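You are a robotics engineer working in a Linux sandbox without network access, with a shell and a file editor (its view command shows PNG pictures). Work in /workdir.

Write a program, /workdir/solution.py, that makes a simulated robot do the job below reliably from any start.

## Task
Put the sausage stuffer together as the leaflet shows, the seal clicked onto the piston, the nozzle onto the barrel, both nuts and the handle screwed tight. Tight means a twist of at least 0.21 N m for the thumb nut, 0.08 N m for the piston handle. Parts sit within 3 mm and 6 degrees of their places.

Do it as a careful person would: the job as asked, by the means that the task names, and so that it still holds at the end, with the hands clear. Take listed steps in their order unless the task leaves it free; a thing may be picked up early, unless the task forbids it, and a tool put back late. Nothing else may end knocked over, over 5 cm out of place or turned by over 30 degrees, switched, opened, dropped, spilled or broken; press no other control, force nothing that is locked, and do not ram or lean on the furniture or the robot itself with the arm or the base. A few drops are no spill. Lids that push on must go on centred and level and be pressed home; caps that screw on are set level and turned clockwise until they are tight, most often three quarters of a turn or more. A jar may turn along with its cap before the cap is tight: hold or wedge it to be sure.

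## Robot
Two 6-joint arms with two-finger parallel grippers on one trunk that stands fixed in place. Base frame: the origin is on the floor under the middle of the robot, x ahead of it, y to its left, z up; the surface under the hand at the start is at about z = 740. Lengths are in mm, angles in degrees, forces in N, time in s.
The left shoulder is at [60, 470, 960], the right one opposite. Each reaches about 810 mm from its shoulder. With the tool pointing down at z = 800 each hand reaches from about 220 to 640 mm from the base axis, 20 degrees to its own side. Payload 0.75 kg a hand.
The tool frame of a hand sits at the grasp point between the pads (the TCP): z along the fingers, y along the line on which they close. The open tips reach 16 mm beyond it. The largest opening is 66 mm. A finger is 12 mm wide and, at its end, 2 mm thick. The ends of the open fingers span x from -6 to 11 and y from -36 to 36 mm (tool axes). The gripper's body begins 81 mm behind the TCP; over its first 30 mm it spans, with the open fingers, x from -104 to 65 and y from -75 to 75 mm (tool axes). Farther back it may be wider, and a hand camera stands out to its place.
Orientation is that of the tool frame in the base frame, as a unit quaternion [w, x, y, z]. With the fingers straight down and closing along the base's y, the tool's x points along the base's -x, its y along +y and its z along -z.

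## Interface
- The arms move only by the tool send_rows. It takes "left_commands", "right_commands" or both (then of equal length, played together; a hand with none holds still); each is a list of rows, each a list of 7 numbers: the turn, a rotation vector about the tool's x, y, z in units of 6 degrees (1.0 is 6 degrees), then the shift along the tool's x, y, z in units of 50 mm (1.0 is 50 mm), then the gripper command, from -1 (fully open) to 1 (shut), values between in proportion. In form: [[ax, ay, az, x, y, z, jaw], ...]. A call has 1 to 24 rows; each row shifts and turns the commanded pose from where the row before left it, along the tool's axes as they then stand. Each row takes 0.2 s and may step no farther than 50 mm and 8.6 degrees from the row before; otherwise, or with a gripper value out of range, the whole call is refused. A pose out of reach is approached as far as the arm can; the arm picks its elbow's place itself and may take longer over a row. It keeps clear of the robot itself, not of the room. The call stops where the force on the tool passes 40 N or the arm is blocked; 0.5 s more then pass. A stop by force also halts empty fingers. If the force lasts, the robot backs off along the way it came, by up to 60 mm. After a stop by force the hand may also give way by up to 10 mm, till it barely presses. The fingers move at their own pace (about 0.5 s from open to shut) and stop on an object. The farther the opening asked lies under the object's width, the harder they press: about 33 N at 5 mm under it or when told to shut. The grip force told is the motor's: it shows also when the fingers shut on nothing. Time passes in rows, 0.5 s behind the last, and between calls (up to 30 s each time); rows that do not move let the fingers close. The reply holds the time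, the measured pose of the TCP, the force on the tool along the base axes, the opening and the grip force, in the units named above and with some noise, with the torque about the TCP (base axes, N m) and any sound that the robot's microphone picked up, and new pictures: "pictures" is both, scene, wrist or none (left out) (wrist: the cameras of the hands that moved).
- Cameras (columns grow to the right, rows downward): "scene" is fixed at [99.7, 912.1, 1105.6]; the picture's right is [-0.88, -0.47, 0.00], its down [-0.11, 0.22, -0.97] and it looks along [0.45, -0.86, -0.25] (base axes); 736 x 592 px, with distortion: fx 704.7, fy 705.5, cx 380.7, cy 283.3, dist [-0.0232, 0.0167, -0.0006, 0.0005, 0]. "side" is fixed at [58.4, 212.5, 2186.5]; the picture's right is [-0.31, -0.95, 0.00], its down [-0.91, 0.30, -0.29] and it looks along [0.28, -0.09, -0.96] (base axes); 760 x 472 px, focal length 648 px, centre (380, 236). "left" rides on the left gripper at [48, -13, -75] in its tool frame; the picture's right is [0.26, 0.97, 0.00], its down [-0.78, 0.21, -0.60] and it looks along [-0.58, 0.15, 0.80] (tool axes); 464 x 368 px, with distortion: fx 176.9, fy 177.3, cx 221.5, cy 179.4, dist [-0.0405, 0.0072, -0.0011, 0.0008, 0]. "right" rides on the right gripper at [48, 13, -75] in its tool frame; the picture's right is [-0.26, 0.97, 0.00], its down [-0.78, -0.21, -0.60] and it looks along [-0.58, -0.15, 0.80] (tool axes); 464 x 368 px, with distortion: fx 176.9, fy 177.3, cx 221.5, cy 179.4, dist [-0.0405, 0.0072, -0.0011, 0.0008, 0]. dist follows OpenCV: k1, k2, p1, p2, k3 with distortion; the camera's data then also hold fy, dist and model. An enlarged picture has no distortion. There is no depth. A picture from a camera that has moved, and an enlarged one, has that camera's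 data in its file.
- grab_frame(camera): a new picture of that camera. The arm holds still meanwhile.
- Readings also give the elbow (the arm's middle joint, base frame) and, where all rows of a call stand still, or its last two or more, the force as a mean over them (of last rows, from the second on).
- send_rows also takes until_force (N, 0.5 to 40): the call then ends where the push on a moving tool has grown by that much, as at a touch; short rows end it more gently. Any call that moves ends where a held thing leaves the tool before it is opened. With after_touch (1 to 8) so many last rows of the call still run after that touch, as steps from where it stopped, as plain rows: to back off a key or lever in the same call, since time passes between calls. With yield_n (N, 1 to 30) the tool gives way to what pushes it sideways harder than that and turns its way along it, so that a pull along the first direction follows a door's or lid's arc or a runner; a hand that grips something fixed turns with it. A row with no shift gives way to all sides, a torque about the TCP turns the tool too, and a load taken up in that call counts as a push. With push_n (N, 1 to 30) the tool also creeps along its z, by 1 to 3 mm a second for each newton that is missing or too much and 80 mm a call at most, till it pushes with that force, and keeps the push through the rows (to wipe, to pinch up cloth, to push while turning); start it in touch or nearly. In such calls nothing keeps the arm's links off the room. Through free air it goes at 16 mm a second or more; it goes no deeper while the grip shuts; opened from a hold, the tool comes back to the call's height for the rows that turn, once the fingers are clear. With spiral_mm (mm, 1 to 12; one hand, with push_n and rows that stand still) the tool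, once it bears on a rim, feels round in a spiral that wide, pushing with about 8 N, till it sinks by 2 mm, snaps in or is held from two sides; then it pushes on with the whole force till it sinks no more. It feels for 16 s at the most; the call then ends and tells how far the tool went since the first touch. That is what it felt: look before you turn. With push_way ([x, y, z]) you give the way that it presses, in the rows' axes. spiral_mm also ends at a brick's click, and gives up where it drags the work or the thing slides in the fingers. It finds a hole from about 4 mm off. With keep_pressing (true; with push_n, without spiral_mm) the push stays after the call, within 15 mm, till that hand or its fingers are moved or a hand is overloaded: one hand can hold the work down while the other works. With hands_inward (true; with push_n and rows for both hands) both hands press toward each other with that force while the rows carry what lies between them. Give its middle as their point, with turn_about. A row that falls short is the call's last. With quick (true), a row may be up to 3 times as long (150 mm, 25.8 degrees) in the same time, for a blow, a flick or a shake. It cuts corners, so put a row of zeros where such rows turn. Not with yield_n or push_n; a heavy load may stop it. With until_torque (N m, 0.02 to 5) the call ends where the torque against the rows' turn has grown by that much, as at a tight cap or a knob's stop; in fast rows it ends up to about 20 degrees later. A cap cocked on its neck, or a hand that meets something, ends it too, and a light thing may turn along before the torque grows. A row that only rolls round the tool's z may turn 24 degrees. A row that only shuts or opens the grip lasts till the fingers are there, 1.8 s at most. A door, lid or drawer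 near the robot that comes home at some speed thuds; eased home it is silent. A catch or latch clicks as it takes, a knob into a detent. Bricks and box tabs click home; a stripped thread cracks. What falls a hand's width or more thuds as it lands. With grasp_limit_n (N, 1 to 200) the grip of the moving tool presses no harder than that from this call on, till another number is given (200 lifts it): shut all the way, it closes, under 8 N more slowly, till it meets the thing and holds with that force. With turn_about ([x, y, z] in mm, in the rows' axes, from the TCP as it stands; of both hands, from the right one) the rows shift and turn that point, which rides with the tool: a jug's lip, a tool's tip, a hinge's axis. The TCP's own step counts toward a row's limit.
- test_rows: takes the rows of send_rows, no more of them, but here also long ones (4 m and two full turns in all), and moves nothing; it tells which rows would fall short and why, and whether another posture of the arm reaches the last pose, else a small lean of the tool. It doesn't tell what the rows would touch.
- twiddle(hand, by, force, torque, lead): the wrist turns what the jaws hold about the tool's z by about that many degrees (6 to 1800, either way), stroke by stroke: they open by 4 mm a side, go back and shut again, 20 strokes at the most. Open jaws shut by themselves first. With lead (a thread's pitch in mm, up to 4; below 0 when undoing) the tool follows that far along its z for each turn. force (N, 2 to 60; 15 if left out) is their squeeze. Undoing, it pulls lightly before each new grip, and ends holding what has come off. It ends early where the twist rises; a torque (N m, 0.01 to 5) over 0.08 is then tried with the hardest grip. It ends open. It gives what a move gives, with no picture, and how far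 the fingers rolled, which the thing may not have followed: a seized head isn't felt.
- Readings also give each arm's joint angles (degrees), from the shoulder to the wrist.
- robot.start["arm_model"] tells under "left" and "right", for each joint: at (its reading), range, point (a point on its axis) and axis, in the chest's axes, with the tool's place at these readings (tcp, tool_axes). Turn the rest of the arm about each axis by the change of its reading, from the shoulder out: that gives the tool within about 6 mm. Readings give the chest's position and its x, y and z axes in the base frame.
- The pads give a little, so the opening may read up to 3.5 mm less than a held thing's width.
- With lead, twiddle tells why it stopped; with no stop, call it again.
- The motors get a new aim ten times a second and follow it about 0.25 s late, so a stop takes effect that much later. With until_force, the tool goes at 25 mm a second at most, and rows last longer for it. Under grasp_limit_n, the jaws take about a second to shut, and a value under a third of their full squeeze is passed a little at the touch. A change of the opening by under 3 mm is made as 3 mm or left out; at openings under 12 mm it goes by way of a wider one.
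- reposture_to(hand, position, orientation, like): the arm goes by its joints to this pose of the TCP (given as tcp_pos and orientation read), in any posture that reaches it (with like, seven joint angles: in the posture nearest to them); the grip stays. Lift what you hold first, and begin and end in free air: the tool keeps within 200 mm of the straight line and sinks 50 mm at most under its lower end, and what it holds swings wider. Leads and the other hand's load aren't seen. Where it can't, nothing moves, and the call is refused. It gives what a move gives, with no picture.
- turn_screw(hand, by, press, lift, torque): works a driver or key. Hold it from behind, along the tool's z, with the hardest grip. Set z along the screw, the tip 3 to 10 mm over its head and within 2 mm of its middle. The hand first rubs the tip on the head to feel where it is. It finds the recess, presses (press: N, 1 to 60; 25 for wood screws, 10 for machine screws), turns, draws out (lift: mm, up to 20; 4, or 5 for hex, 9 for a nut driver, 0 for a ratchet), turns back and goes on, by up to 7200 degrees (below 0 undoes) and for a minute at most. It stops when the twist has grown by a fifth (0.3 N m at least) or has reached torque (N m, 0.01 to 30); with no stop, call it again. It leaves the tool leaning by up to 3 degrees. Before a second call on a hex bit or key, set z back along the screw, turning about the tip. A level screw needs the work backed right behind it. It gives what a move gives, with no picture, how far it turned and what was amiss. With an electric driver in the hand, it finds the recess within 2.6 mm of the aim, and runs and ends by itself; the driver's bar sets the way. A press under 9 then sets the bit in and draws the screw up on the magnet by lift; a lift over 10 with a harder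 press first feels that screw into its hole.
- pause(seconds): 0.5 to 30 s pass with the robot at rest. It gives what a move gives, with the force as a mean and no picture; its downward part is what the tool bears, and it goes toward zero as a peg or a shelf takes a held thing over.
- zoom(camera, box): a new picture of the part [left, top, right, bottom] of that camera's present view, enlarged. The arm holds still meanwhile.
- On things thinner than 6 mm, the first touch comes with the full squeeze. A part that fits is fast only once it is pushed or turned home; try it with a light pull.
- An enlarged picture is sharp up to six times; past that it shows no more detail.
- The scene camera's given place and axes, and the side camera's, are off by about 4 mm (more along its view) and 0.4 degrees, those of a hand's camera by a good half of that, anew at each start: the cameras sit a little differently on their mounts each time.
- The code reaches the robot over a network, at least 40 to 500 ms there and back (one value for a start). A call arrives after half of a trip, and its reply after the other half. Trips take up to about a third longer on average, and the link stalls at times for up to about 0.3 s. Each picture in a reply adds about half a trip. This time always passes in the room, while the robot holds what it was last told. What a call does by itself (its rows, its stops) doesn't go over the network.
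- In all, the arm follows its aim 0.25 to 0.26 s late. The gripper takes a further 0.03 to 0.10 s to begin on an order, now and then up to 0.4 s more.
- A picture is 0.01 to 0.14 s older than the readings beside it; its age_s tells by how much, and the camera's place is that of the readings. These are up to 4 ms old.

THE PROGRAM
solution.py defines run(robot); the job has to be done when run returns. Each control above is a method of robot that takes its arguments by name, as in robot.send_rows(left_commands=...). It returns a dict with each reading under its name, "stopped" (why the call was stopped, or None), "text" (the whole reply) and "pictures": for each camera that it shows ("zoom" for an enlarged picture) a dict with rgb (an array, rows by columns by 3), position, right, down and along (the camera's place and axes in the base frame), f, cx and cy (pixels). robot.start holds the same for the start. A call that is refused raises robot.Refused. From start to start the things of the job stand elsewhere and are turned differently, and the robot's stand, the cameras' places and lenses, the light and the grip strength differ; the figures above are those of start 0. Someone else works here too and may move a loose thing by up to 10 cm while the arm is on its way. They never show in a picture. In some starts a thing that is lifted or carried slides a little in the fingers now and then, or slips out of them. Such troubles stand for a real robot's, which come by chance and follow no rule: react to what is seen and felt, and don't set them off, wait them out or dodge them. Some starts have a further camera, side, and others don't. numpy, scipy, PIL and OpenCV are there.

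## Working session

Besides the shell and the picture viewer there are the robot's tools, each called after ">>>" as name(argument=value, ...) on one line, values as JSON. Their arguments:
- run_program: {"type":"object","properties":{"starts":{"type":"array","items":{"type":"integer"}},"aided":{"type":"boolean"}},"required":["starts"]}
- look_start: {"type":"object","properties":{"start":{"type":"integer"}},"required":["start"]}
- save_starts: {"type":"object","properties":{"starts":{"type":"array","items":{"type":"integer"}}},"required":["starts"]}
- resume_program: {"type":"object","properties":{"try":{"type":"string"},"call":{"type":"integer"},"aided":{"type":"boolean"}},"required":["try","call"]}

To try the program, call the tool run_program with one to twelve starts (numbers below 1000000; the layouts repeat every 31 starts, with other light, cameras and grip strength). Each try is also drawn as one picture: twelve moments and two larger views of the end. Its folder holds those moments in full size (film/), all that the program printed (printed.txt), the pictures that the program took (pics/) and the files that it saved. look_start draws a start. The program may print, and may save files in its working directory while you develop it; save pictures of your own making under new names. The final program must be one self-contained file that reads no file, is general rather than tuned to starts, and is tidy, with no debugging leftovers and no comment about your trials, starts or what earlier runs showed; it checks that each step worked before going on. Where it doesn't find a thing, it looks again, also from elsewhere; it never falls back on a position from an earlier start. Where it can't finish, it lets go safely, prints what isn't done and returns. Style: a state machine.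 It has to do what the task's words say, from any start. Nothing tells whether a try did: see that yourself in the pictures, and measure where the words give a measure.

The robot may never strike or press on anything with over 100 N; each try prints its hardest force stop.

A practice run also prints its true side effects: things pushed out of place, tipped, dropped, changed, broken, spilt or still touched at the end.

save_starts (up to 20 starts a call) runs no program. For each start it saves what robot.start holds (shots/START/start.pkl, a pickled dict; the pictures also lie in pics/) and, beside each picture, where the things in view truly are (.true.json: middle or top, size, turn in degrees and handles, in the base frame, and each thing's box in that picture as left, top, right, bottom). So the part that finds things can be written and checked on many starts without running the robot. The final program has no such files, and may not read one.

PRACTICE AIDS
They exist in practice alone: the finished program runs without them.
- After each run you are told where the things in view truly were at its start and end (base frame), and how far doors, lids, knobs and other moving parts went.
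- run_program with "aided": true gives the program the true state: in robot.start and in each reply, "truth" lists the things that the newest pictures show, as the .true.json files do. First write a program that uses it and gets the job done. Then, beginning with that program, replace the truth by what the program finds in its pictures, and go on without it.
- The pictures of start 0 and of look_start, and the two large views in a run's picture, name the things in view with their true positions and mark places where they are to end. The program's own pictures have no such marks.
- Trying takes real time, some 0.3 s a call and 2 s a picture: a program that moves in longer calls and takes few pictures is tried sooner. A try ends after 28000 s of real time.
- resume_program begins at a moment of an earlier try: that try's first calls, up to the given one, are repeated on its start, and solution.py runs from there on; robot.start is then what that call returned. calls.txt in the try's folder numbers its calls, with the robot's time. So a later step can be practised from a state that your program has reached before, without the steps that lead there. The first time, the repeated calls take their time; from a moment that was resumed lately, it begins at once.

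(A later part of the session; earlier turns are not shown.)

View /workdir/v/a.png

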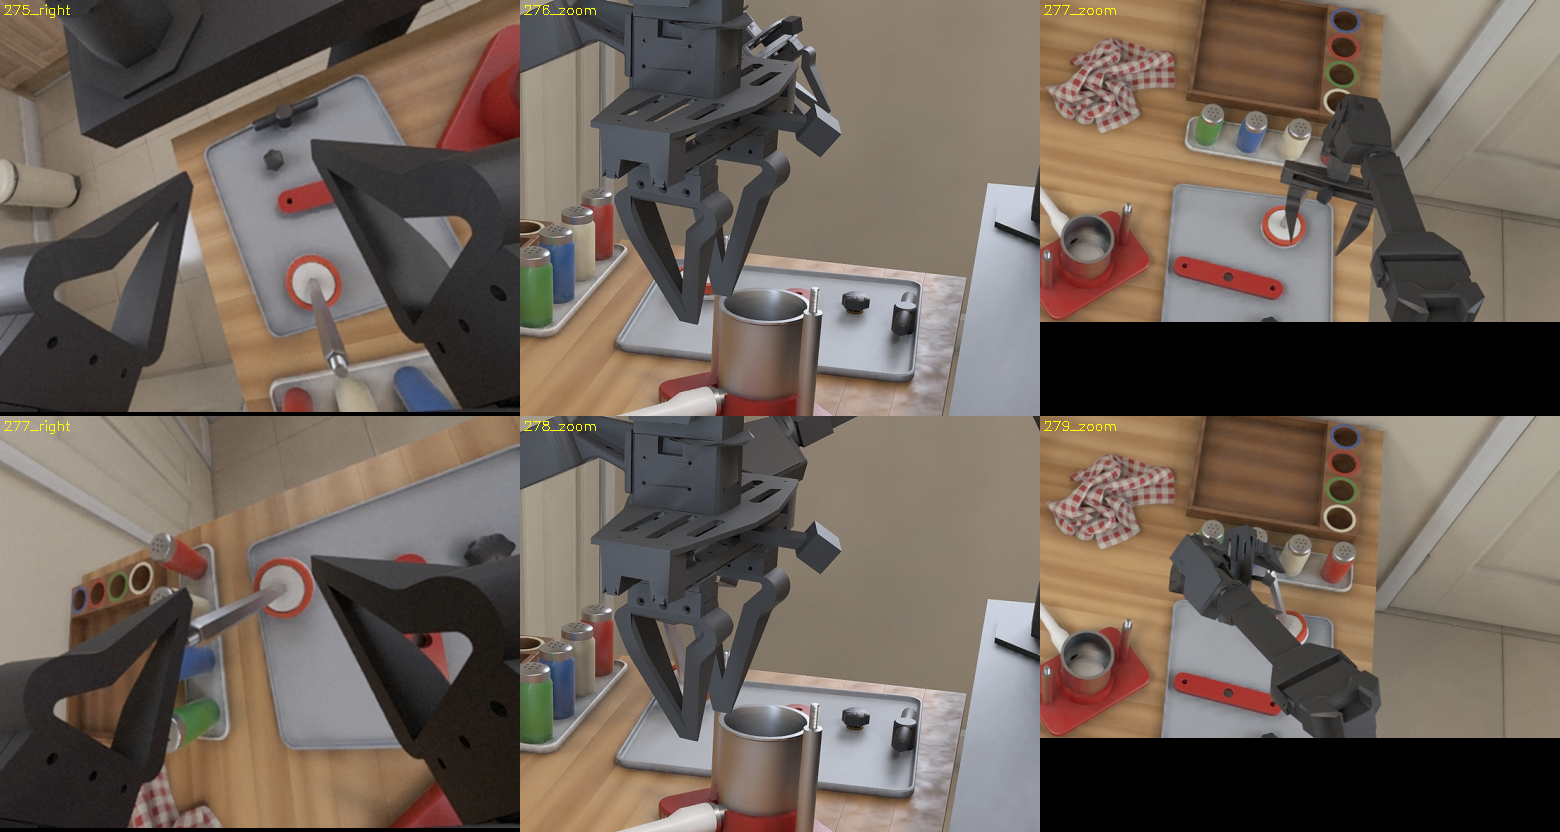

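>>> resume_program(try="052_start1003", call=234)

```text
start 1003: the program ran to its end; ended at 366 s after 3 calls; force stops 0; side effects: none; picture: runs/057_start1003/film.png
truly, at the start (base frame, mm): stuffer base middle [391.0, 51.0, 826.0], turned 139.0 degrees; stuffer barrel middle [453.0, 466.0, 799.0], turned -87.0 degrees; stuffer piston middle [474.0, -361.0, 836.0], turned -87.0 degrees; guide bridge middle [375.0, -270.0, 751.0], turned 86.0 degrees; sausage nozzle middle [339.0, 326.0, 764.0], turned -87.0 degrees; piston seal middle [467.0, -241.0, 750.0], turned -87.0 degrees; thumb nut middle [270.0, 406.0, 754.0], turned 91.0 degrees; thumb nut middle [302.0, -346.0, 754.0], turned 26.0 degrees; piston handle middle [243.0, -308.0, 759.0], turned -90.0 degrees; parts tray middle [386.0, -306.0, 745.0], turned -87.0 degrees; oregano shaker middle [645.0, -201.0, 786.0], turned -90.0 degrees; fennel shaker middle [645.0, -277.0, 786.0], turned -90.0 degrees; parmesan shaker middle [645.0, -353.0, 786.0], turned -90.0 degrees; parts tray middle [645.0, -315.0, 745.0], turned -90.0 degrees; parts tray middle [393.0, 403.0, 752.0], turned -87.0 degrees; checked napkin middle [711.0, 1.0, 764.0], its own corners [[616.0, -13.0, 741.0], [667.0, 84.0, 740.0], [750.0, 71.0, 741.0], [738.0, -130.0, 743.0]], 24% lying open
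truly, at the end (base frame, mm): stuffer base middle [352.0, -29.0, 826.0], turned 133.0 degrees; stuffer barrel middle [364.0, -18.0, 814.0], turned 133.0 degrees; stuffer piston middle [474.0, -361.0, 836.0], turned -87.0 degrees; guide bridge middle [375.0, -270.0, 751.0], turned 86.0 degrees; sausage nozzle middle [429.0, 43.0, 780.0], turned 133.0 degrees; piston seal middle [474.0, -361.0, 759.0], turned 96.0 degrees; thumb nut middle [270.0, 406.0, 754.0], turned 91.0 degrees; thumb nut middle [302.0, -346.0, 754.0], turned 26.0 degrees; piston handle middle [243.0, -308.0, 759.0], turned -90.0 degrees; parts tray middle [386.0, -306.0, 745.0], turned -87.0 degrees; parmesan shaker middle [645.0, -353.0, 786.0], turned -90.0 degrees; chili shaker middle [645.0, -429.0, 786.0], turned -90.0 degrees; fennel shaker middle [645.0, -277.0, 786.0], turned -90.0 degrees; parts tray middle [645.0, -315.0, 745.0], turned -90.0 degrees; oregano shaker middle [645.0, -201.0, 786.0], turned -90.0 degrees; checked napkin middle [711.0, 1.0, 764.0], its own corners [[616.0, -13.0, 741.0], [667.0, 84.0, 740.0], [750.0, 71.0, 741.0], [738.0, -130.0, 743.0]], 24% lying open
```

>>> resume_program(try="052_start1003", call=235)

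```text
start 1003: the program ran to its end; ended at 371 s after 3 calls; force stops 0; side effects: none; picture: runs/058_start1003/film.png
truly, at the start (base frame, mm): stuffer base middle [391.0, 51.0, 826.0], turned 139.0 degrees; stuffer barrel middle [453.0, 466.0, 799.0], turned -87.0 degrees; stuffer piston middle [474.0, -361.0, 836.0], turned -87.0 degrees; guide bridge middle [375.0, -270.0, 751.0], turned 86.0 degrees; sausage nozzle middle [339.0, 326.0, 764.0], turned -87.0 degrees; piston seal middle [467.0, -241.0, 750.0], turned -87.0 degrees; thumb nut middle [270.0, 406.0, 754.0], turned 91.0 degrees; thumb nut middle [302.0, -346.0, 754.0], turned 26.0 degrees; piston handle middle [243.0, -308.0, 759.0], turned -90.0 degrees; parts tray middle [386.0, -306.0, 745.0], turned -87.0 degrees; oregano shaker middle [645.0, -201.0, 786.0], turned -90.0 degrees; fennel shaker middle [645.0, -277.0, 786.0], turned -90.0 degrees; parmesan shaker middle [645.0, -353.0, 786.0], turned -90.0 degrees; parts tray middle [645.0, -315.0, 745.0], turned -90.0 degrees; parts tray middle [393.0, 403.0, 752.0], turned -87.0 degrees; checked napkin middle [711.0, 1.0, 764.0], its own corners [[616.0, -13.0, 741.0], [667.0, 84.0, 740.0], [750.0, 71.0, 741.0], [738.0, -130.0, 743.0]], 24% lying open
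truly, at the end (base frame, mm): stuffer base middle [352.0, -29.0, 826.0], turned 133.0 degrees; stuffer barrel middle [364.0, -18.0, 814.0], turned 133.0 degrees; stuffer piston middle [474.0, -361.0, 836.0], turned -87.0 degrees; guide bridge middle [375.0, -270.0, 751.0], turned 86.0 degrees; sausage nozzle middle [429.0, 43.0, 780.0], turned 133.0 degrees; piston seal middle [474.0, -361.0, 759.0], turned 96.0 degrees; thumb nut middle [270.0, 406.0, 754.0], turned 91.0 degrees; thumb nut middle [302.0, -346.0, 754.0], turned 26.0 degrees; piston handle middle [243.0, -308.0, 759.0], turned -90.0 degrees; parts tray middle [386.0, -306.0, 745.0], turned -87.0 degrees; parmesan shaker middle [645.0, -353.0, 786.0], turned -90.0 degrees; chili shaker middle [645.0, -429.0, 786.0], turned -90.0 degrees; fennel shaker middle [645.0, -277.0, 786.0], turned -90.0 degrees; parts tray middle [645.0, -315.0, 745.0], turned -90.0 degrees; oregano shaker middle [645.0, -201.0, 786.0], turned -90.0 degrees; parts tray middle [393.0, 403.0, 752.0], turned -87.0 degrees
right_tcp_pos: [460.0, -382.8, 861.6]
right_orientation: [-0.342, 0.565, 0.708, 0.249]
right_contact_force: [1.2, 0.0, -1.0]
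right_ft_torque: [0.0, -0.02, 0.0]
right_opening: 14.0
right_gripper_force: 0.0
right_joint angles: [-7.8, 32.8, 0.0, 96.5, 45.8, 80.0, 48.7]
right_elbow: [271.0, -498.9, 1179.9]
stops so far: 1
```

```bash
cd /workdir && cp final_052.py solution.py && cat src/plan.py
```

```text
from route import *

# ------------------------------------------------- grasps, rests and joints

Grasp = namedtuple("Grasp", "pose width opening cost")
Rest = namedtuple("Rest", "pose period")
Joint = namedtuple("Joint", "target seats out entry precision span mating")
Move = namedtuple("Move", "cost hand grasp way")


def pinch(p, camera_side, lean=0.0, depth=0.0):
    """The tool frame whose pads meet at p, `depth` beyond the TCP."""
    return tool_frame(p, camera_side, lean) @ shift(-1.5 - 0.11 * depth, 0, -depth)


def nip(p, camera_side, lean):
    """The tool frame whose fingertips have their lowest corner at p."""
    return tool_frame(p, camera_side, lean) @ shift(-TIP_X - 8 * np.sign(lean), 0, -TIP_Z)


def post_grasps(y):
    return [Grasp(pinch((0, y, 64), side, lean, 6), 16, 34, 0) for side in range(0, 360, 15) for lean in (55, 68, -50)]


def wall_grasps(leans):
    rim = (39.5, 0, BARREL_TOP - 10)
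    return [Grasp(rz(around) @ pinch(rim, side, lean), 3 + (lean / 24) ** 2, 26, (lean / 20) ** 2)
            for around in range(0, 360, 15) for side in (90, -90) for lean in leans]


# The grasps, in a part's own frame, in which it can be fitted.
GRASPS = {
    "barrel": wall_grasps(range(-30, 31, 15)),
    "nozzle": [Grasp(rx(roll) @ pinch((47, 0, 0), side, sign * lean, depth), 18.5, 40,
                     (roll / 25) ** 2 + ((lean - 20) / 40) ** 2 + (depth - 5) / 5)
               for side, sign in ((0, 1), (180, -1)) for roll in range(-30, 31, 15)
               for lean in range(-15, 61, 15) for depth in (5, 10)],
    "seal": [Grasp(rz(around) @ nip((32.9, -2 * np.sign(side * lean), 5), side, lean), 7, 24, 0)
             for around in range(0, 360, 20) for side in (90, -90) for lean in (54, -44)],
    "piston": [Grasp(pinch((0, 0, 160), side, lean, 3), 16, 40, (lean / 45) ** 2)
               for side in range(0, 360, 20) for lean in (0, 20, 40, 60, 75, -20, -40)],
    "bridge": [Grasp(nip((0, y, 2.5), side, lean), 34, 56, (lean / 25) ** 2 + (y / 20) ** 2)
               for y in (0, 20, -20) for side in (90, -90) for lean in range(-30, 46, 15)],
    "nut": [Grasp(tool_frame((0, 0, z), side), 28.5, opening, cost + (z - 20) / 4)
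            for side in range(30, 360, 60) for z in (20, 25) for opening, cost in ((48, 0), (38, 1.5))],
    "handle": [Grasp(tool_frame((0, 0, 24), side), 26, opening, cost)
               for side in (0, 180) for opening, cost in ((46, 0), (36, 1.5))],
}
# Further grasps, good for moving a part to another place or onto another side.
SPARE_GRASPS = {
    "barrel": wall_grasps((-45, 45)), "bridge": [],
    "nozzle": [Grasp(rx(roll) @ pinch((x, 0, 0), side, lean, 10), width, width + 16, 1 + (roll / 25) ** 2)
               for x, width in ((14, 30), (64, 17.5), (80, 16.5)) for roll in (-20, 0, 20)
               for side in (0, 180) for lean in (-25, 0, 25)],
    "seal": [Grasp(rz(around) @ nip((32.9, 0, 3), side, lean), 7, 24, 0)
             for around in range(0, 360, 30) for side in (90, -90) for lean in (0, 25)],
    "piston": [Grasp(pinch((0, 0, z), side, lean, 8), 16, 36, 1)
               for z in (60, 110) for side in range(0, 360, 20) for lean in (40, 60, 80, -40, -60)],
    "nut": [Grasp(pinch((0, 0, z), side, lean, 11), width, 44, cost + abs(12.5 - z) / 3)
            for first, width, cost in ((30, 28.5, 0), (0, 31.5, 1)) for side in range(first, 360, 60)
            for z in (15, 12.5, 9.5) for lean in range(-180, 180, 15)],
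    "handle": [Grasp(pinch((0, 0, 17), side, lean, 6), 26, 44, (lean / 50) ** 2)
               for side in (0, 180) for lean in (20, 40, 55, -20, -40)]
    + [Grasp(shift(x, 0, 20) @ rx(roll) @ pinch((0, 0, 0), side, lean, depth), 17, opening, 1.5 + (depth > 9))
       for x in (28, -28) for roll in range(-180, 180, 15) for side in (0, 180) for lean in (0, 30, -30)
       for depth, opening in ((8, 34), (13, 24))],
}
# Grasps that will do for sliding the barrel, but not for lifting it.
OUTLET_GRASPS = [Grasp(shift(68, 0, OUTLET_Z) @ rx(roll) @ pinch((0, 0, 0), side, lean, depth), 22, opening, depth / 8)
                 for roll in range(0, 360, 15) for side in (0, 180) for lean in (0, 15, -15)
                 for depth, opening in ((8, 38), (12, 32))]
PRESS_GAP = 6.0
SEAL_PRESSES = [Grasp(nip((0, 0, 12 + PRESS_GAP), side, lean), 64, 64, 0)
                for side in range(0, 360, 10) for lean in (54, -48)]


def lying(kind, R, period=360):
    """The rest of a part that is turned by R, with its middle over the origin."""
    x, y, _ = apply(R, MESH[kind].middle)
    return Rest(shift(-x, -y, -apply(R, MESH[kind].triangles)[..., 2].min()) @ R, period)


# How a part can lie on a level surface, the usual way first, and the turn after which it looks the same.
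RESTS = {
    "base": [Rest(np.eye(4), 360)],
    "tray": [Rest(rz(105), 180)],
    "barrel": [Rest(np.eye(4), 360), *[lying("barrel", ry(88.7) @ rz(roll)) for roll in (66, -66)],
               lying("barrel", rx(180))],
    "nozzle": [lying("nozzle", ry(5.8)), Rest(shift(-50, 0, 20), 360)],
    "seal": [Rest(np.eye(4), 1)],
    "piston": [Rest(np.eye(4), 60), lying("piston", ry(100))],
    "bridge": [Rest(np.eye(4), 180)],
    "nut": [Rest(np.eye(4), 60), *[lying("nut", ry(tilt) @ rz(30)) for tilt in (90, 58)], lying("nut", rx(180), 60)],
    "handle": [Rest(np.eye(4), 180), lying("handle", rx(90)), lying("handle", rx(180), 180)],
}


def turned(seat, step):
    return [seat @ rz(angle) for angle in range(0, 360, step)]


# Where each part belongs: its seats in the target, the way out of them, how far out it first meets
# the target, how well it has to be lined up there, the size of the view for that, and what it may touch.
JOINTS = {
    "barrel": Joint("base", [shift(z=CUP_FLOOR)], UP, 33, (0.4, 0.4, 0.8, 0.4, 0.4, 0.6), 70, ["base"]),
    "nozzle": Joint("barrel", [shift(COLLAR_X, 0, OUTLET_Z) @ rx(roll) for roll in range(-75, 76, 15)],
                    heading(0), 19, (0.6, 0.3, 0.3, 99, 0.6, 0.6), 55, ["base", "barrel"]),
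    "seal": Joint("piston", turned(shift(z=17), 20), UP, 170, (1, 1, 1.5, 1.5, 1.5, 99), 55, ["piston"]),
    "piston": Joint("barrel", turned(shift(z=4), 15), UP, 106, (0.5, 0.5, 1, 0.5, 0.5, 99), 55, ["barrel", "base"]),
    "bridge": Joint("base", turned(shift(z=POST_SHOULDER), 180), UP, 57, (0.5, 0.5, 1, 0.5, 0.5, 0.4), 95,
                    ["base", "piston"]),
    "nut": Joint("base", [seat for y in (POST_Y, -POST_Y) for seat in turned(shift(0, y, NUT_SEAT), 20)],
                 UP, 8, (0.3, 0.3, 0.6, 1, 1, 99), 35, ["base", "bridge"]),
    "handle": Joint("piston", turned(shift(z=ROD_TOP), 20), UP, 9, (0.3, 0.3, 0.6, 1, 1, 99), 50, ["piston"]),
}
NUTS = ("first nut", "second nut")
LOOSE_PARTS = ("barrel", "nozzle", "seal", "piston", "bridge", *NUTS, "handle")
HOVER, BACK_OFF, RELAY_COST = 16.0, 45.0, 6.0
GRIPPER_CORNERS = np.array([(x, y, z) for x, half, z in ((-5, 8, 16), (10, 8, 16), (-23, 76, -76), (23, 76, -76),
                                                         (-100, 24, -100), (65, 20, -76)) for y in (half, -half)])


def is_mounted(world, name):
    return name in world.parts and world.parents[name] == JOINTS[kind_of(name)].target


def free_seats(world, name):
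    joint = JOINTS[kind_of(name)]
    taken = [world.locals[nut][:3, 3] for nut in NUTS if name in NUTS and nut != name and is_mounted(world, nut)]
    return [seat for seat in joint.seats if all(np.linalg.norm(seat[:3, 3] - p) > 30 for p in taken)]


def rank(T):
    """0 for a part that is the right way up, 1 on its side, 2 upside down."""
    return round(tilt_of(T) / 90)


class Planner:
    """Chooses hands, grasps and places, for the world as it stands or as it might."""

    def __init__(self, world):
        self.world = world
        self.rooms = {hand: Room(world, hand, other_arm=False, table_weight=4) for hand in SIDE}

    def effort(self, hand, poses):
        """The strain of poses of a hand, and more for those that leave the arm nothing in reserve
        or are like one that it has lately failed to get to. It is endless for those in the table."""
        q = self.world.postures(hand, poses)
        lowest = (poses[..., 2, :3] @ GRIPPER_CORNERS.T).min(-1) + poses[..., 2, 3]
        cost = np.where(lowest > TABLE, strain(q) + (np.fmax(42 - q[..., 2], 0) / 3) ** 2, np.inf)
        for T in [T for failed, T in self.world.dead_ends if failed == hand]:
            off = poses - T
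            cost = cost + 5 * ((np.linalg.norm(off[..., :3, 3], axis=-1) < 150)
                               & (np.linalg.norm(off[..., :3, :3], axis=(-1, -2)) < 0.55))
        return cost

    def clearance(self, hand, poses, opening, load=(), mating=(), least=40.0, floor=1.0):
        for T, q in zip(poses, self.world.postures(hand, poses)):
            if least > floor:
                least = min(least, self.rooms[hand].clearance(q, opening, load, [*mating, "table"], T, floor))
        return least

    def choose(self, name, ways, grasps, mating=(), hands=tuple(SIDE), extra=0.0, back_off=BACK_OFF):
        """The easiest move of a part, or None. Each way lists the poses that the part has to take."""
        world, at, ways, options = self.world, self.world.pose(name), np.array(ways), []
        if not len(ways):
            return None
        G = np.array([g.pose for g in grasps]).reshape(-1, 1, 4, 4)
        approach = at @ G @ [shift(z=-back) for back in (0, back_off / 2, back_off)]
        for hand in hands:
            taking = self.effort(hand, approach).max(1)
            usable = np.flatnonzero(np.isfinite(taking))
            costs = self.effort(hand, ways @ G[usable, None]).max(2, initial=0) + extra
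            for g, row in zip(usable, costs + taking[usable, None]):
                options += [(row[w] + grasps[g].cost, hand, g, w) for w in np.argsort(row)[:12] if np.isfinite(row[w])]
        spare, best, group = {}, None, world.group(name)
        for cost, hand, g, w in sorted(options)[:2000]:
            if best is not None and cost > best.cost - 0.4:
                break
            grasp = grasps[g]
            if (hand, g) not in spare:
                closing = [self.rooms[hand].finger_room(approach[g, 0], width, [part for part, _ in group])
                           for width in np.arange(grasp.width, grasp.opening, 6)]
                spare[hand, g] = self.clearance(hand, approach[g], grasp.opening, least=min(closing, default=40))
            if spare[hand, g] > 1:
                load = [(part, inv(grasp.pose) @ local) for part, local in group]
                least = self.clearance(hand, ways[w, ::-1] @ grasp.pose, grasp.width + 7, load, mating, spare[hand, g])
                cost += (max(9 - least, 0) / 4) ** 2
                if least > 1 and (best is None or cost < best.cost):
                    best = Move(cost, hand, grasp, ways[w])
        return best

    def take(self, name, grasps, hands=tuple(SIDE), back_off=BACK_OFF):
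        """The easiest way of merely taking hold of a part, or None."""
        return self.choose(name, np.zeros((1, 0, 4, 4)), grasps, hands=hands, back_off=back_off)

    def onward(self, hand, ways, mating=(), extra=0.0):
        """The easiest of some ways for the part that a hand holds, or None."""
        load, opening = self.world.group(hand), self.world.openings[hand] + 7
        held = next(local for part, local in load if self.world.parents[part] == hand)
        costs, options = self.effort(hand, ways @ inv(held)).max(1) + extra, []
        for w in np.argsort(costs)[:min(60, np.isfinite(costs).sum())]:
            if not options or costs[w] < min(options)[0]:
                least = self.clearance(hand, ways[w, ::-1] @ inv(held), opening, load, mating, floor=-2)
                options += [(costs[w] + (max(9 - least, 0) / 4) ** 2, w)] if least > -2 else []
        return ways[min(options)[1]] if options else None

    def ways_in(self, name):
        joint = JOINTS[kind_of(name)]
        steps = np.linspace(joint.entry + HOVER, 0, 2 + joint.entry // 60)
        target, seats = self.world.pose(joint.target), free_seats(self.world, name)
        return np.array([[target @ frame(x * joint.out) @ seat for x in steps] for seat in seats])

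    def direct(self, name):
        """The move that brings a part from where it lies into its seat, or None."""
        return self.choose(name, self.ways_in(name), GRASPS[kind_of(name)], JOINTS[kind_of(name)].mating)

    def spots(self, name, any_way_up=False):
        """Free places on the table and the trays for a part: upright, or on its side if it is upside down now."""
        world, kind, scatter, count = self.world, kind_of(name), np.random.default_rng(0), 6000
        low, high = work_area(world)
        rests = np.array([rest.pose for rest in RESTS[kind][:1 if kind == "nozzle" else 2]])
        if not any_way_up:
            rests = rests[-1:] if rank(world.pose(name)) == 2 else rests[:1]
        places = twists(scatter.uniform((max(low[0], 215), low[1], 0, 0, 0, -180), (*high, 0, 0, 0, 180), (count, 6)))
        places[:, 2, 3] = np.minimum(floor_height(world, places[:, :3, 3]), TRAY_FLOOR)
        alike = [T for rest in rests for T in turned(rest, max(RESTS[kind][0].period, 60))]
        poses = places @ scatter.choice(alike, count)
        X = scatter.permutation(PART_POINTS[kind])[:30] @ poses[:, :3, :3].transpose(0, 2, 1) + poses[:, None, :3, 3]
        X[..., 2] = np.minimum(X[..., 2], TABLE + 9)
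        room = self.rooms["left"].gaps(X.reshape(-1, 3), ["table", *[part for part, _ in world.group(name)]])
        inside = ((X[..., :2] > low) & (X[..., :2] < high)).all((1, 2))
        return poses[inside & (room.reshape(count, -1).min(1) > 10)]

    def put_aside(self, name, spots, extra):
        """The easiest move of a part to one of the spots, each with an extra cost."""
        reach = [np.maximum(np.linalg.norm(spots[:, :3, 3] - shoulder(hand), axis=1),
                            np.linalg.norm(self.world.pose(name)[:3, 3] - shoulder(hand))) for hand in SIDE]
        guess = extra + (np.maximum(np.min(reach, 0) - 630, 0) / 50) ** 2 + 1000 * (np.min(reach, 0) > 790)
        order = np.argsort(guess)[:min(250, np.isfinite(extra).sum())]
        ways = np.stack([shift(z=30) @ spots[order], spots[order]], 1)
        return self.choose(name, ways, GRASPS[kind_of(name)] + SPARE_GRASPS[kind_of(name)], extra=extra[order])

    def prospects(self, name, poses):
        """For each pose of a part: about how hard it is to fit from there, and how remote it is otherwise."""
        grasps = GRASPS[kind_of(name)]
        G, onward, remote = np.array([g.pose for g in grasps]), [], []
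        ranks = np.array([rank(T) for T in poses])
        for hand in SIDE:
            giving = self.effort(hand, self.ways_in(name) @ G[:, None, None]).max(2).min(1)
            giving += [g.cost for g in grasps]
            best = np.argsort(giving)[:24]
            onward.append((self.effort(hand, poses[:, None] @ G[best]) + giving[best]).min(1))
            remote.append(giving.min() + np.maximum(np.linalg.norm(poses[:, :3, 3] - shoulder(hand), axis=1), 450) / 15)
        return np.where(ranks == 0, np.min(onward, 0), np.inf), np.min(remote, 0) + 30 * ranks

    def moves(self, name, relays=3, aside=None, spots=None):
        """The moves that bring a part into its seat, by way of other places if need be; none if there is no way.
        With `aside`, the planner of the world in which the first move is made, that one is to one of `spots`."""
        direct = None if aside else self.direct(name)
        found = [[direct]] if direct else []
        if relays and (not direct or direct.cost > RELAY_COST + 4):
            spots = self.spots(name) if spots is None else spots
            onward, remote = self.prospects(name, np.r_[spots, [self.world.pose(name)]])
            nearer = np.where((remote < remote[-1] - 4) | bool(aside), remote, np.inf)
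            tries = [(onward[:-1], 0)] * 4 + [(nearer[:-1], relays - 1)] * 3 * (not direct and relays > 1)
            for extra, further in tries:
                move = (aside or self).put_aside(name, spots, extra)
                if move:
                    off = np.linalg.norm(spots - move.way[-1], axis=(1, 2))
                    rest = Planner(self.world.imagine(name, move.way[-1])).moves(name, further)
                    if rest:
                        found.append([move._replace(cost=move.cost - extra[off.argmin()] + RELAY_COST), *rest])
                        break
                    extra[off < 30] = np.inf
                else:
                    extra[:] = np.inf
        return min(found, key=lambda moves: sum(move.cost for move in moves), default=[])

    def swivel(self):
        """The move that slides the lying barrel round to where it can be taken by its mouth, or None."""
        room, at, (low, high) = self.rooms["left"], self.world.pose("barrel"), work_area(self.world)
        middle, ways, costs = apply(at, (0, 0, BARREL_TOP / 2)), [], []

        def spare(T):
            X = apply(T, PART_POINTS["barrel"])
            return min(room.nearest(X, ["table", "barrel"]), (X[:, :2] - low).min(), (high - X[:, :2]).min())

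        least = min(spare(at) - 1, 3)
        for course in [length * heading(side) for length in (30, 80, 140) for side in range(0, 360, 45)]:
            for angle in range(-150, 151, 30):
                way = [frame(s * course) @ about(middle, rz(s * angle)) @ at for s in np.arange(1, 8) / 7]
                move = (all(spare(T) > least for T in way)
                        and Planner(self.world.imagine("barrel", way[-1])).take("barrel", GRASPS["barrel"]))
                if move:
                    ways.append(way)
                    costs.append(move.cost + abs(angle) / 90 + np.linalg.norm(course) / 100)
        return self.choose("barrel", ways, OUTLET_GRASPS, room.names, extra=np.array(costs))
```

```bash
cd /workdir && cat src/find.py src/rig.py
```

```text
from rig import *

# ----------------------------------------------------------------- finding

HIGH_SLANTS = ((90, -28), (78, -15), (63, 0), (48, 15))
LEVEL, LEANING = (25, 25, 0.4, 0.3, 0.3, 8), (25, 25, 3, 7, 7, 8)
LIKELY, SURE, CERTAIN = 0.45, 0.55, 0.75
Sighting = namedtuple("Sighting", "sure merit fit rest guess slack")


def region(middle, half):
    """Least and greatest x and y of a piece of the table."""
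    return np.array(middle[:2]) - half, np.array(middle[:2]) + half


def lattice(low, high, step):
    counts = np.ceil((high - low) / step).astype(int)
    return low + (np.indices(counts).reshape(2, -1).T + 0.5) * (high - low) / counts


def cover(area, margin):
    """Points just over the table in and round an area."""
    return np.pad(lattice(area[0] - margin, area[1] + margin, 40), ((0, 0), (0, 1)), constant_values=TABLE + 10)


def sweep(world, picture, camera, name, area, rests):
    """Where in an area a part's outline agrees best with a picture: scores, rests and poses, the best first."""
    back, found = inv(world.pose(camera + " camera")), []
    scale = picture.f / np.linalg.norm(apply(back, [*np.mean(area, 0), TABLE]))
    radius = MESH[kind_of(name)].radius
    level = int(np.clip(np.log2(radius * scale / 9), 1, 3))
    step = 1.4 * 2 ** level / scale
    half = (area[1] - area[0]) / np.ceil((area[1] - area[0]) / 150) / 2
    for cell in lattice(*area, 150):
        places = np.pad(lattice(cell - half, cell + half, step), ((0, 0), (0, 1)))
        places[:, 2] = TABLE if kind_of(name) in ("base", "tray") else floor_height(world, places)
        for rest in rests:
            count = 1 if rest.period == 1 else int(radius / step / 2) + 1
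            turns = np.array([rz(angle) for angle in (np.arange(count) + 0.5) * 30 / count - 15])
            for yaw in range(0, rest.period, 30):
                T = back @ shift(*cell, TABLE) @ rz(yaw) @ rest.pose
                outline = Outline(picture, world.meshes(name), T, spacing=max(3, radius * scale / 7), margin=1e4)
                poses = np.tile(turns @ rz(yaw) @ rest.pose, (len(places), 1, 1))
                poses[:, :3, 3] += np.repeat(places, count, 0)
                if len(outline) >= 12:
                    scores = outline.even(T, 2.5 * 2 ** level).scores(T, back @ poses, level)
                    found.append((scores.max(), rest, poses[scores.argmax()]))
    return sorted(found, key=lambda option: -option[0]), step


def best_guesses(found, most):
    """The leading results of a sweep, at most so many for each rest."""
    guesses = {}
    for score, rest, T in found:
        if score > 0.75 * found[0][0]:
            guesses.setdefault(id(rest), []).append((rest, T))
    return [guess for alike in guesses.values() for guess in alike[:most]]


def is_red(picture, group, T):
    """Whether a picture is red just inside an outline."""
    pixels, normals, _ = Outline(picture, group, T).project(T)
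    tones = picture.sample((pixels - 2.5 * normals)[None])[0]
    return np.percentile(tones[:, 0] / tones[:, 1], 70) > 1.35


class Finder(Rig):
    """Looking for things whose place is not known."""

    def unexplained(self, picture, camera, name):
        """A picture without the edges of the other things that are known."""
        world, eye = self.world, camera + " camera"
        rims = [(RIM_MESH, world.relative(tray, eye)[0]) for tray in TRAYS if tray in world.parts and tray != name]
        return picture.without(world.screens(eye, name) + rims)

    def suppose(self, name, rest, T, slack):
        self.world.put(name, T, (0.01, 0.01, 0.01, 0.01, 0.01, 12 if kind_of(name) in ("nut", "piston") else 0.01))
        self.world.loosen(name, slack, inv(rest.pose))

    def try_pose(self, picture, camera, name, rest, T, step, slack):
        """Fit a part to a picture, about where a sweep has seen it."""
        world, middle = self.world, MESH[kind_of(name)].middle
        self.suppose(name, rest, T, slack)
        expected, covariance, _ = world.expect(name, camera + " camera")
        ray = unit(expected[:3, :3].T @ apply(expected, middle))
        across = (np.eye(3) - np.outer(ray, ray)) @ carry(frame(middle))[:3]
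        covariance = np.linalg.inv(np.linalg.inv(covariance) + across.T @ across / (0.6 * step) ** 2)
        screens = world.screens(camera + " camera", name)
        fit = Fit(picture, world.meshes(name), expected, covariance, screens)
        if fit.count:
            outline = Outline(picture, world.meshes(name), fit.pose, screens).even(fit.pose, 6)
            fit.score = float(outline.scores(fit.pose, fit.pose[None], 0)[0])
        return fit

    def bear_out(self, picture, camera, name, rest, T, step, slack):
        """How well a picture shows a part at about a guessed pose."""
        world, kind, eye = self.world, kind_of(name), camera + " camera"
        fit, angle = self.try_pose(picture, camera, name, rest, T, step, slack), 0
        if fit.score > LIKELY and fit.count > 40 and kind in PLAIN:
            group = [(MESH[kind_of(part)], local) for part, local in world.group(name)]
            angle = facing(picture, group, fit.pose, world.screens(eye, name) * (kind == "barrel"), PLAIN[kind])
            if angle is not None:
                T = T @ rz(angle + untwist(inv(world.relative(name, eye)[0]) @ fit.pose)[5])
                fit = self.try_pose(picture, camera, name, rest, T, step, slack)
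        points = apply(fit.pose, PART_POINTS[kind])
        framed = (abs(picture.pixel(points) / picture.size - 0.5) < 0.5).all(1)
        shown = self.visible(camera, apply(world.pose(eye), points), name)
        sure = (angle is not None and fit.score > SURE and fit.count > 40 and fit.surprise < 4.5
                and framed.mean() > 0.8 and (kind == "tray" or (framed & shown).mean() > 0.6))
        if sure and kind in ("bridge", "seal"):
            sure = fit.score > 0.9 or is_red(picture, world.meshes(name), fit.pose)
        return Sighting(sure, (1 if slack is LEVEL else 0.88) * fit.score * fit.count ** 0.35, fit, rest, T, slack)

    def examine(self, camera, name, guesses, step, rests, slacks):
        """Look closely at a place where a part may be, in one of the guessed poses. Returns the sightings."""
        world, kind = self.world, kind_of(name)
        box = self.frame_box(camera, np.concatenate([apply(T, PART_POINTS[kind]) for _, T in guesses]), 10)
        if box is None:
            return []
        picture, (rest, T) = self.zoom(camera, box), guesses[0]
        if len(rests) > 1:
            near = region((T @ inv(rest.pose))[:3, 3], 10 + MESH[kind].radius / 3)
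            found = sweep(world, self.unexplained(picture, camera, name), camera, name, near, rests)[0]
            guesses = guesses + best_guesses(found, 2)
        if kind == "tray":
            guesses = guesses + [(rest, frame(step * heading(angle)) @ T) for angle in range(0, 360, 90)]
        sightings = [self.bear_out(picture, camera, name, *guess, step, slack) for guess in guesses for slack in slacks]
        world.forget(name)
        return [sighting for sighting in sightings if sighting.fit.score > LIKELY]

    def scan(self, camera, names, area, points, any_way_up):
        """Look for parts in an area with a camera from where it is; `points` have to be in the picture.
        Returns where it may have seen those that it isn't sure of."""
        world, eye, box, hunches = self.world, camera + " camera", self.frame_box(camera, points, 12), {}
        if box is None:
            return hunches
        picture = self.zoom(camera, box)
        for name in names:
            mesh, rests = MESH[kind_of(name)], RESTS[kind_of(name)][:None if any_way_up or name == "nozzle" else 1]
            slacks = [LEVEL] * (name != "nozzle" or not any_way_up) + [LEANING] * (name in LOOSE_PARTS)
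            found, step = sweep(world, self.unexplained(picture, camera, name), camera, name, area, rests)
            found, sightings = [option for option in found if option[0] > 0.3], []
            rival = 0.9 * found[0][0] if found else 0
            for _ in range(4 if any_way_up else 2):
                if found and (found[0][0] > rival or not any(s.sure and s.fit.score > CERTAIN for s in sightings)):
                    middles = np.array([apply(T, mesh.middle) for _, _, T in found])
                    here = np.linalg.norm(middles - middles[0], axis=1) < 10 + min(mesh.radius / 3, 20)
                    guesses = best_guesses([option for option, near in zip(found, here) if near], 1)
                    sightings += self.examine(camera, name, guesses, step, rests, slacks)
                    found = [option for option, near in zip(found, here) if not near]
            best = max(sightings, key=lambda sighting: sighting[:2], default=None)
            if best and best.sure:
                self.suppose(name, best.rest, best.guess, best.slack)
                world.accept(eye, name, best.fit)
            elif best:
                hunches[name] = apply(world.pose(eye) @ best.fit.pose, mesh.middle)
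        return hunches

    def overview(self, points, weights, earlier, hands=tuple(SIDE)):
        """Bring a free hand's camera high up to a place that is not among the `earlier` ones and from which
        it sees most of the points. Returns that camera, or else the fixed one."""
        def missed():
            distance = np.linalg.norm(points - self.world.pose(hand + " camera")[:3, 3], axis=1)
            return 1 - np.average(self.visible(hand, points) * np.minimum(1, (380 / distance) ** 0.5), weights=weights)

        options = []
        for hand in [hand for hand in hands if not self.arms[hand].holding]:
            poses = [T for T in viewpoints(hand, points.mean(0), (300, 390, 480), HIGH_SLANTS)
                     if T[2, 3] > TABLE + 235 and all(gap(T, old)[0] > 90 for old in earlier)]
            options += self.rate_views(hand, poses, missed, 40)
        for _, hand, T in sorted(options, key=lambda option: option[0])[:6]:
            try:
                self.park(OTHER[hand])
                self.arms[hand].travel(T)
            except NoWay:
                continue
            earlier.append(T)
            return hand
        return "scene"

    def find(self, names, area, views=3, any_way_up=False):
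        """Look for parts in an area from several sides. Returns whether all are known now."""
        earlier, margin = [], min(max(MESH[kind_of(name)].radius for name in names) * 0.7, 150)
        points = cover(area, margin if kind_of(names[0]) in ("base", "tray") else 20)
        weights = np.ones(len(points))
        for _ in range(views):
            missing = [name for name in names if name not in self.world.parts]
            if missing:
                camera = self.overview(points, weights, earlier)
                hunches = self.scan(camera, missing, area, points, any_way_up)
                weights *= np.where(self.visible(camera, points), 0.3, 1)
                for name, middle in hunches.items():
                    near = ball(middle, MESH[kind_of(name)].radius + 25)
                    self.scan(self.overview(near, None, earlier), [name], region(middle, (30, 30)), near, any_way_up)
        return all(name in self.world.parts for name in names)
from arm import *

# ----------------------------------------------------------------- looking

CLOSE_SLANTS = ((12, 35), (30, 15), (55, 0), (75, -15))
# How a part may have moved unseen, a little and at the most: on the table, and between the pads.
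NUDGED, SHOVED = (3, 3, 0.2, 0.2, 0.2, 2), (8, 8, 0.3, 0.3, 0.3, 8)
CREPT, SLID = (0.8, 0.2, 0.8, 0.7, 2, 0.7), (5, 0.5, 5, 3, 12, 3)
# For parts that may have turned about their axis unseen: the score under which that is tried, and the turns.
SPINS = {"piston": (0.72, (15, 30, 45)), "nut": (0.55, (20, 40)), "handle": (0.55, range(15, 180, 15))}
# For parts that look much the same from all sides: the radius within which nothing tells which way they face.
PLAIN = {"base": 0, "barrel": 44}


def lens_pixels(lens, points):
    """Where points before a camera appear in its own picture; not a number outside its view."""
    xy = points[:, :2] / np.maximum(points[:, 2:], 1e-3)
    square = (xy ** 2).sum(1, keepdims=True)
    k1, k2 = lens.get("dist", (0, 0))[:2]
    uv = [lens["cx"], lens["cy"]] + lens["f"] * xy * (1 + k1 * square + k2 * square ** 2)
    inside = (points[:, 2] > 10) & (square[:, 0] < 3.5) & (uv >= 0).all(1) & (uv <= lens["size"]).all(1)
    return np.where(inside[:, None], uv, np.nan)


def ball(middle, radius):
    return middle + radius * unit(np.indices((3, 3, 3)).reshape(3, -1).T - 0.999)


class Rig:
    """The robot with its two arms, its cameras and the world model."""

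    def __init__(self, robot):
        self.robot, self.world, self.reply = robot, World(), robot.start
        self.arms = {hand: Arm(self, hand) for hand in SIDE}
        self.lenses, self.snaps = {}, 0
        for name, data in robot.start["pictures"].items():
            self.lenses[name] = {**data, "rgb": None, "size": np.array(data["rgb"].shape[1::-1])}
            if name not in SIDE:
                self.world.put(name + " camera", camera_frame(data), (4, 4, 8, 0.4, 0.4, 0.4))

    def call(self, control, **arguments):
        self.reply = getattr(self.robot, control)(**arguments)
        for arm in self.arms.values():
            arm.note(self.reply)
        self.snaps += any("heard" in line and "snap" in line for line in self.reply["text"].splitlines())
        return self.reply

    def park(self, hand):
        if not self.arms[hand].is_parked:
            self.go(hand, HOME[hand])

    def go(self, hand, goal, opening=None):
        """Travel to a pose, with the other arm out of the way if need be."""
        try:
            self.arms[hand].travel(goal, opening)
        except NoWay:
            if not self.arms[OTHER[hand]].make_way():
                raise
            self.arms[hand].travel(goal, opening)

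    def points(self, name):
        if name in SIDE:
            tips = FINGER_POINTS[FINGER_POINTS[:, 2] > -36] + [0, self.world.openings[name] / 2, 0]
            return apply(self.world.pose(name), np.r_[tips, tips * [1, -1, 1]])
        return apply(self.world.pose(name), PART_POINTS[kind_of(name)])

    def frame_box(self, camera, points, margin=8.0):
        """The part of a camera's view that shows the points, or None if it shows none."""
        lens = self.lenses[camera]
        uv = lens_pixels(lens, apply(inv(self.world.pose(camera + " camera")), points))
        if np.isnan(uv).all():
            return None
        low, high, size = np.nanmin(uv, 0) - margin, np.nanmax(uv, 0) + margin, lens["size"]
        half = size / 2 * np.clip(((high - low) / size).max(), 1 / 6, 1)
        middle = np.clip((low + high) / 2, half, size - half)
        return [int(round(x)) for x in (*(middle - half), *(middle + half))]

    def zoom(self, camera, box=None):
        box = box or [0, 0, *map(int, self.lenses[camera]["size"])]
        picture = Picture(self.robot.zoom(camera=camera, box=box)["pictures"]["zoom"])
        if camera in SIDE:
            self.arms[camera].note_picture(picture)
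        return picture

    def read(self, picture, camera, names, slack=None):
        """Fit things to a picture, and take in those that agree with it. The first may have moved by `slack`,
        and any that fits poorly may have been turned or nudged."""
        world, eye, seen = self.world, camera + " camera", {}

        def refit(worlds, least):
            better, other = max(((other.fit(picture, eye, name), other) for other in worlds),
                                key=lambda pair: pair[0].score * pair[0].convincing)
            if not better.convincing or better.score < least:
                return fit
            world.P, world.locals = other.P, other.locals
            return better

        for name in names:
            fit, (poor, spins) = world.fit(picture, eye, name), SPINS.get(kind_of(name), (-1, ()))
            if slack and name == names[0]:
                fit = refit([world.loosened(name, slack)], (fit.score + 0.08) * fit.convincing)
            if fit.count and fit.score < poor and (name == "piston" or world.footing(name) == "base"):
                fit = refit([world.spun(name, angle) for angle in spins], max(fit.score + 0.15, 0.6))
            if fit.count and name == "barrel" and not is_mounted(world, name):
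                angle = facing(picture, world.meshes(name), fit.pose, world.screens(eye, name), PLAIN[name])
                if angle is not None and abs(wrap(angle)) > 5:
                    fit = refit([world.loosened(name, slack or EXACT).spun(name, angle)], fit.score)
            if fit.count and fit.score < 0.65 and world.footing(name):
                fit = refit([world.loosened(world.footing(name), NUDGED)], max(fit.score + 0.15, 0.68))
            if fit.convincing:
                world.accept(eye, name, fit)
                seen[name] = fit
        return seen

    def look(self, camera, names, points=None, slack=None):
        """Take an enlarged picture of things (or of given points on them) and correct the model by it."""
        points = np.concatenate([self.points(name) for name in names]) if points is None else points
        world = self.world.loosened(names[0], slack) if slack else self.world
        T, covariance, _ = world.expect(names[0], camera + " camera")
        middle = apply(inv(world.pose(names[0])), points.mean(0))
        A = carry(frame(middle))[:3]
        blur = math.sqrt(np.trace(A @ covariance @ A.T)) / max(np.linalg.norm(apply(T, middle)), 50)
        box = self.frame_box(camera, points, 6 + (1.2 if slack else 2) * blur * self.lenses[camera]["f"])
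        return {} if box is None else self.read(self.zoom(camera, box), camera, names, slack)

    def visible(self, camera, points, through=None):
        """Which of the points a camera has in view, if it could see `through` one part."""
        X = apply(inv(self.world.pose(camera + " camera")), points)
        shown = ~np.isnan(lens_pixels(self.lenses[camera], X)[:, 0])
        for mesh, T in self.world.screens(camera + " camera", through):
            shown[shown] = ~mesh.hides(inv(T)[:3, 3], apply(inv(T), X[shown]))
        return shown

    def foresee(self, camera, names, points, watch, unseen):
        """The variance of `watch` (rows over the state) that a look would leave, and a cost for what stays unseen."""
        world, lens, P, cost = self.world, self.lenses[camera], self.world.P, 3.0 * len(unseen)
        box = self.frame_box(camera, points)
        if box is not None:
            scale = lens["size"][0] / (box[2] - box[0])
            view = Lens(lens["f"] * scale, (np.array([lens["cx"], lens["cy"]]) - box[:2]) * scale, lens["size"])
            for name in names:
                T, J = world.relative(name, camera + " camera")
                outline = Outline(view, world.meshes(name), T, world.screens(camera + " camera", name), spacing=12)
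                if len(outline) >= 10:
                    G = outline.project(T)[2]
                    H, noise = G.T @ G, world.expect(name, camera + " camera")[2]
                    P = P - P @ J.T @ np.linalg.inv(np.eye(6) + H @ (J @ P @ J.T + noise)) @ H @ J @ P
                    cost -= 3.0 * (name in unseen) * min(len(outline) / 30, 1)
        return cost + np.einsum("ij,jk,ik->", watch, P, watch)

    def rate_views(self, hand, poses, judge, most):
        """Some clear ones among poses of a hand, each with what `judge` says while the model has the hand there."""
        arm, room = self.arms[hand], Room(self.world, hand)
        kept, options = self.world.joints[hand], []
        for T in RANDOM.permutation(poses):
            q = self.world.postures(hand, T)
            if (len(options) < most and np.isfinite(strain(q))
                    and room.clearance(q, arm.opening, arm.load, T=T, enough=20) > 20):
                self.world.joints[hand] = q
                options.append((judge(), hand, T))
        self.world.joints[hand] = kept
        return options

    def measure(self, name, other, pivot, needed, points=None, free=(), slack=None):
        """Look from the most telling sides until two things have been seen and one is known against the other
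        within `needed` (at `pivot`). The hands `free` may move for it. Returns whether both were seen."""
        world, seen, tried = self.world, set(), []
        names = [n for n in (other, name) if n not in SIDE and n is not None]
        points = np.concatenate([self.points(n) for n in names]) if points is None else points
        cameras = [camera for camera in self.lenses if camera != "side"]
        for _ in range(5):
            if seen == set(names) and (world.doubt(name, other, pivot) < needed).all():
                break
            watch = carry(pivot) @ world.relative(name, other)[1] / np.array(needed)[:, None]
            unseen = set(names) - seen
            options = [(self.foresee(camera, names, points, watch, unseen), camera, None) for camera in cameras]
            if not options or min(options)[0] > 1.5:
                for hand in free:
                    for ranges in ((160, 230, 320), (420, 520)):
                        poses = [T for T in viewpoints(hand, points.mean(0), ranges, CLOSE_SLANTS)
                                 if all(gap(T, old)[0] > 50 for old in tried)]
                        views = self.rate_views(
                            hand, poses, lambda: 1.3 * self.foresee(hand, names, points, watch, unseen), 15)
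                        options += views
                        if len(views) > 2:
                            break
            if not options:
                break
            _, camera, T = min(options, key=lambda option: option[0])
            if T is not None:
                tried.append(T)
                try:
                    self.arms[camera].travel(T)
                except NoWay:
                    continue
            cameras = [c for c in cameras if c != camera]
            seen |= set(self.look(camera, names, points, None if names[0] in seen else slack))
        return seen == set(names)
```

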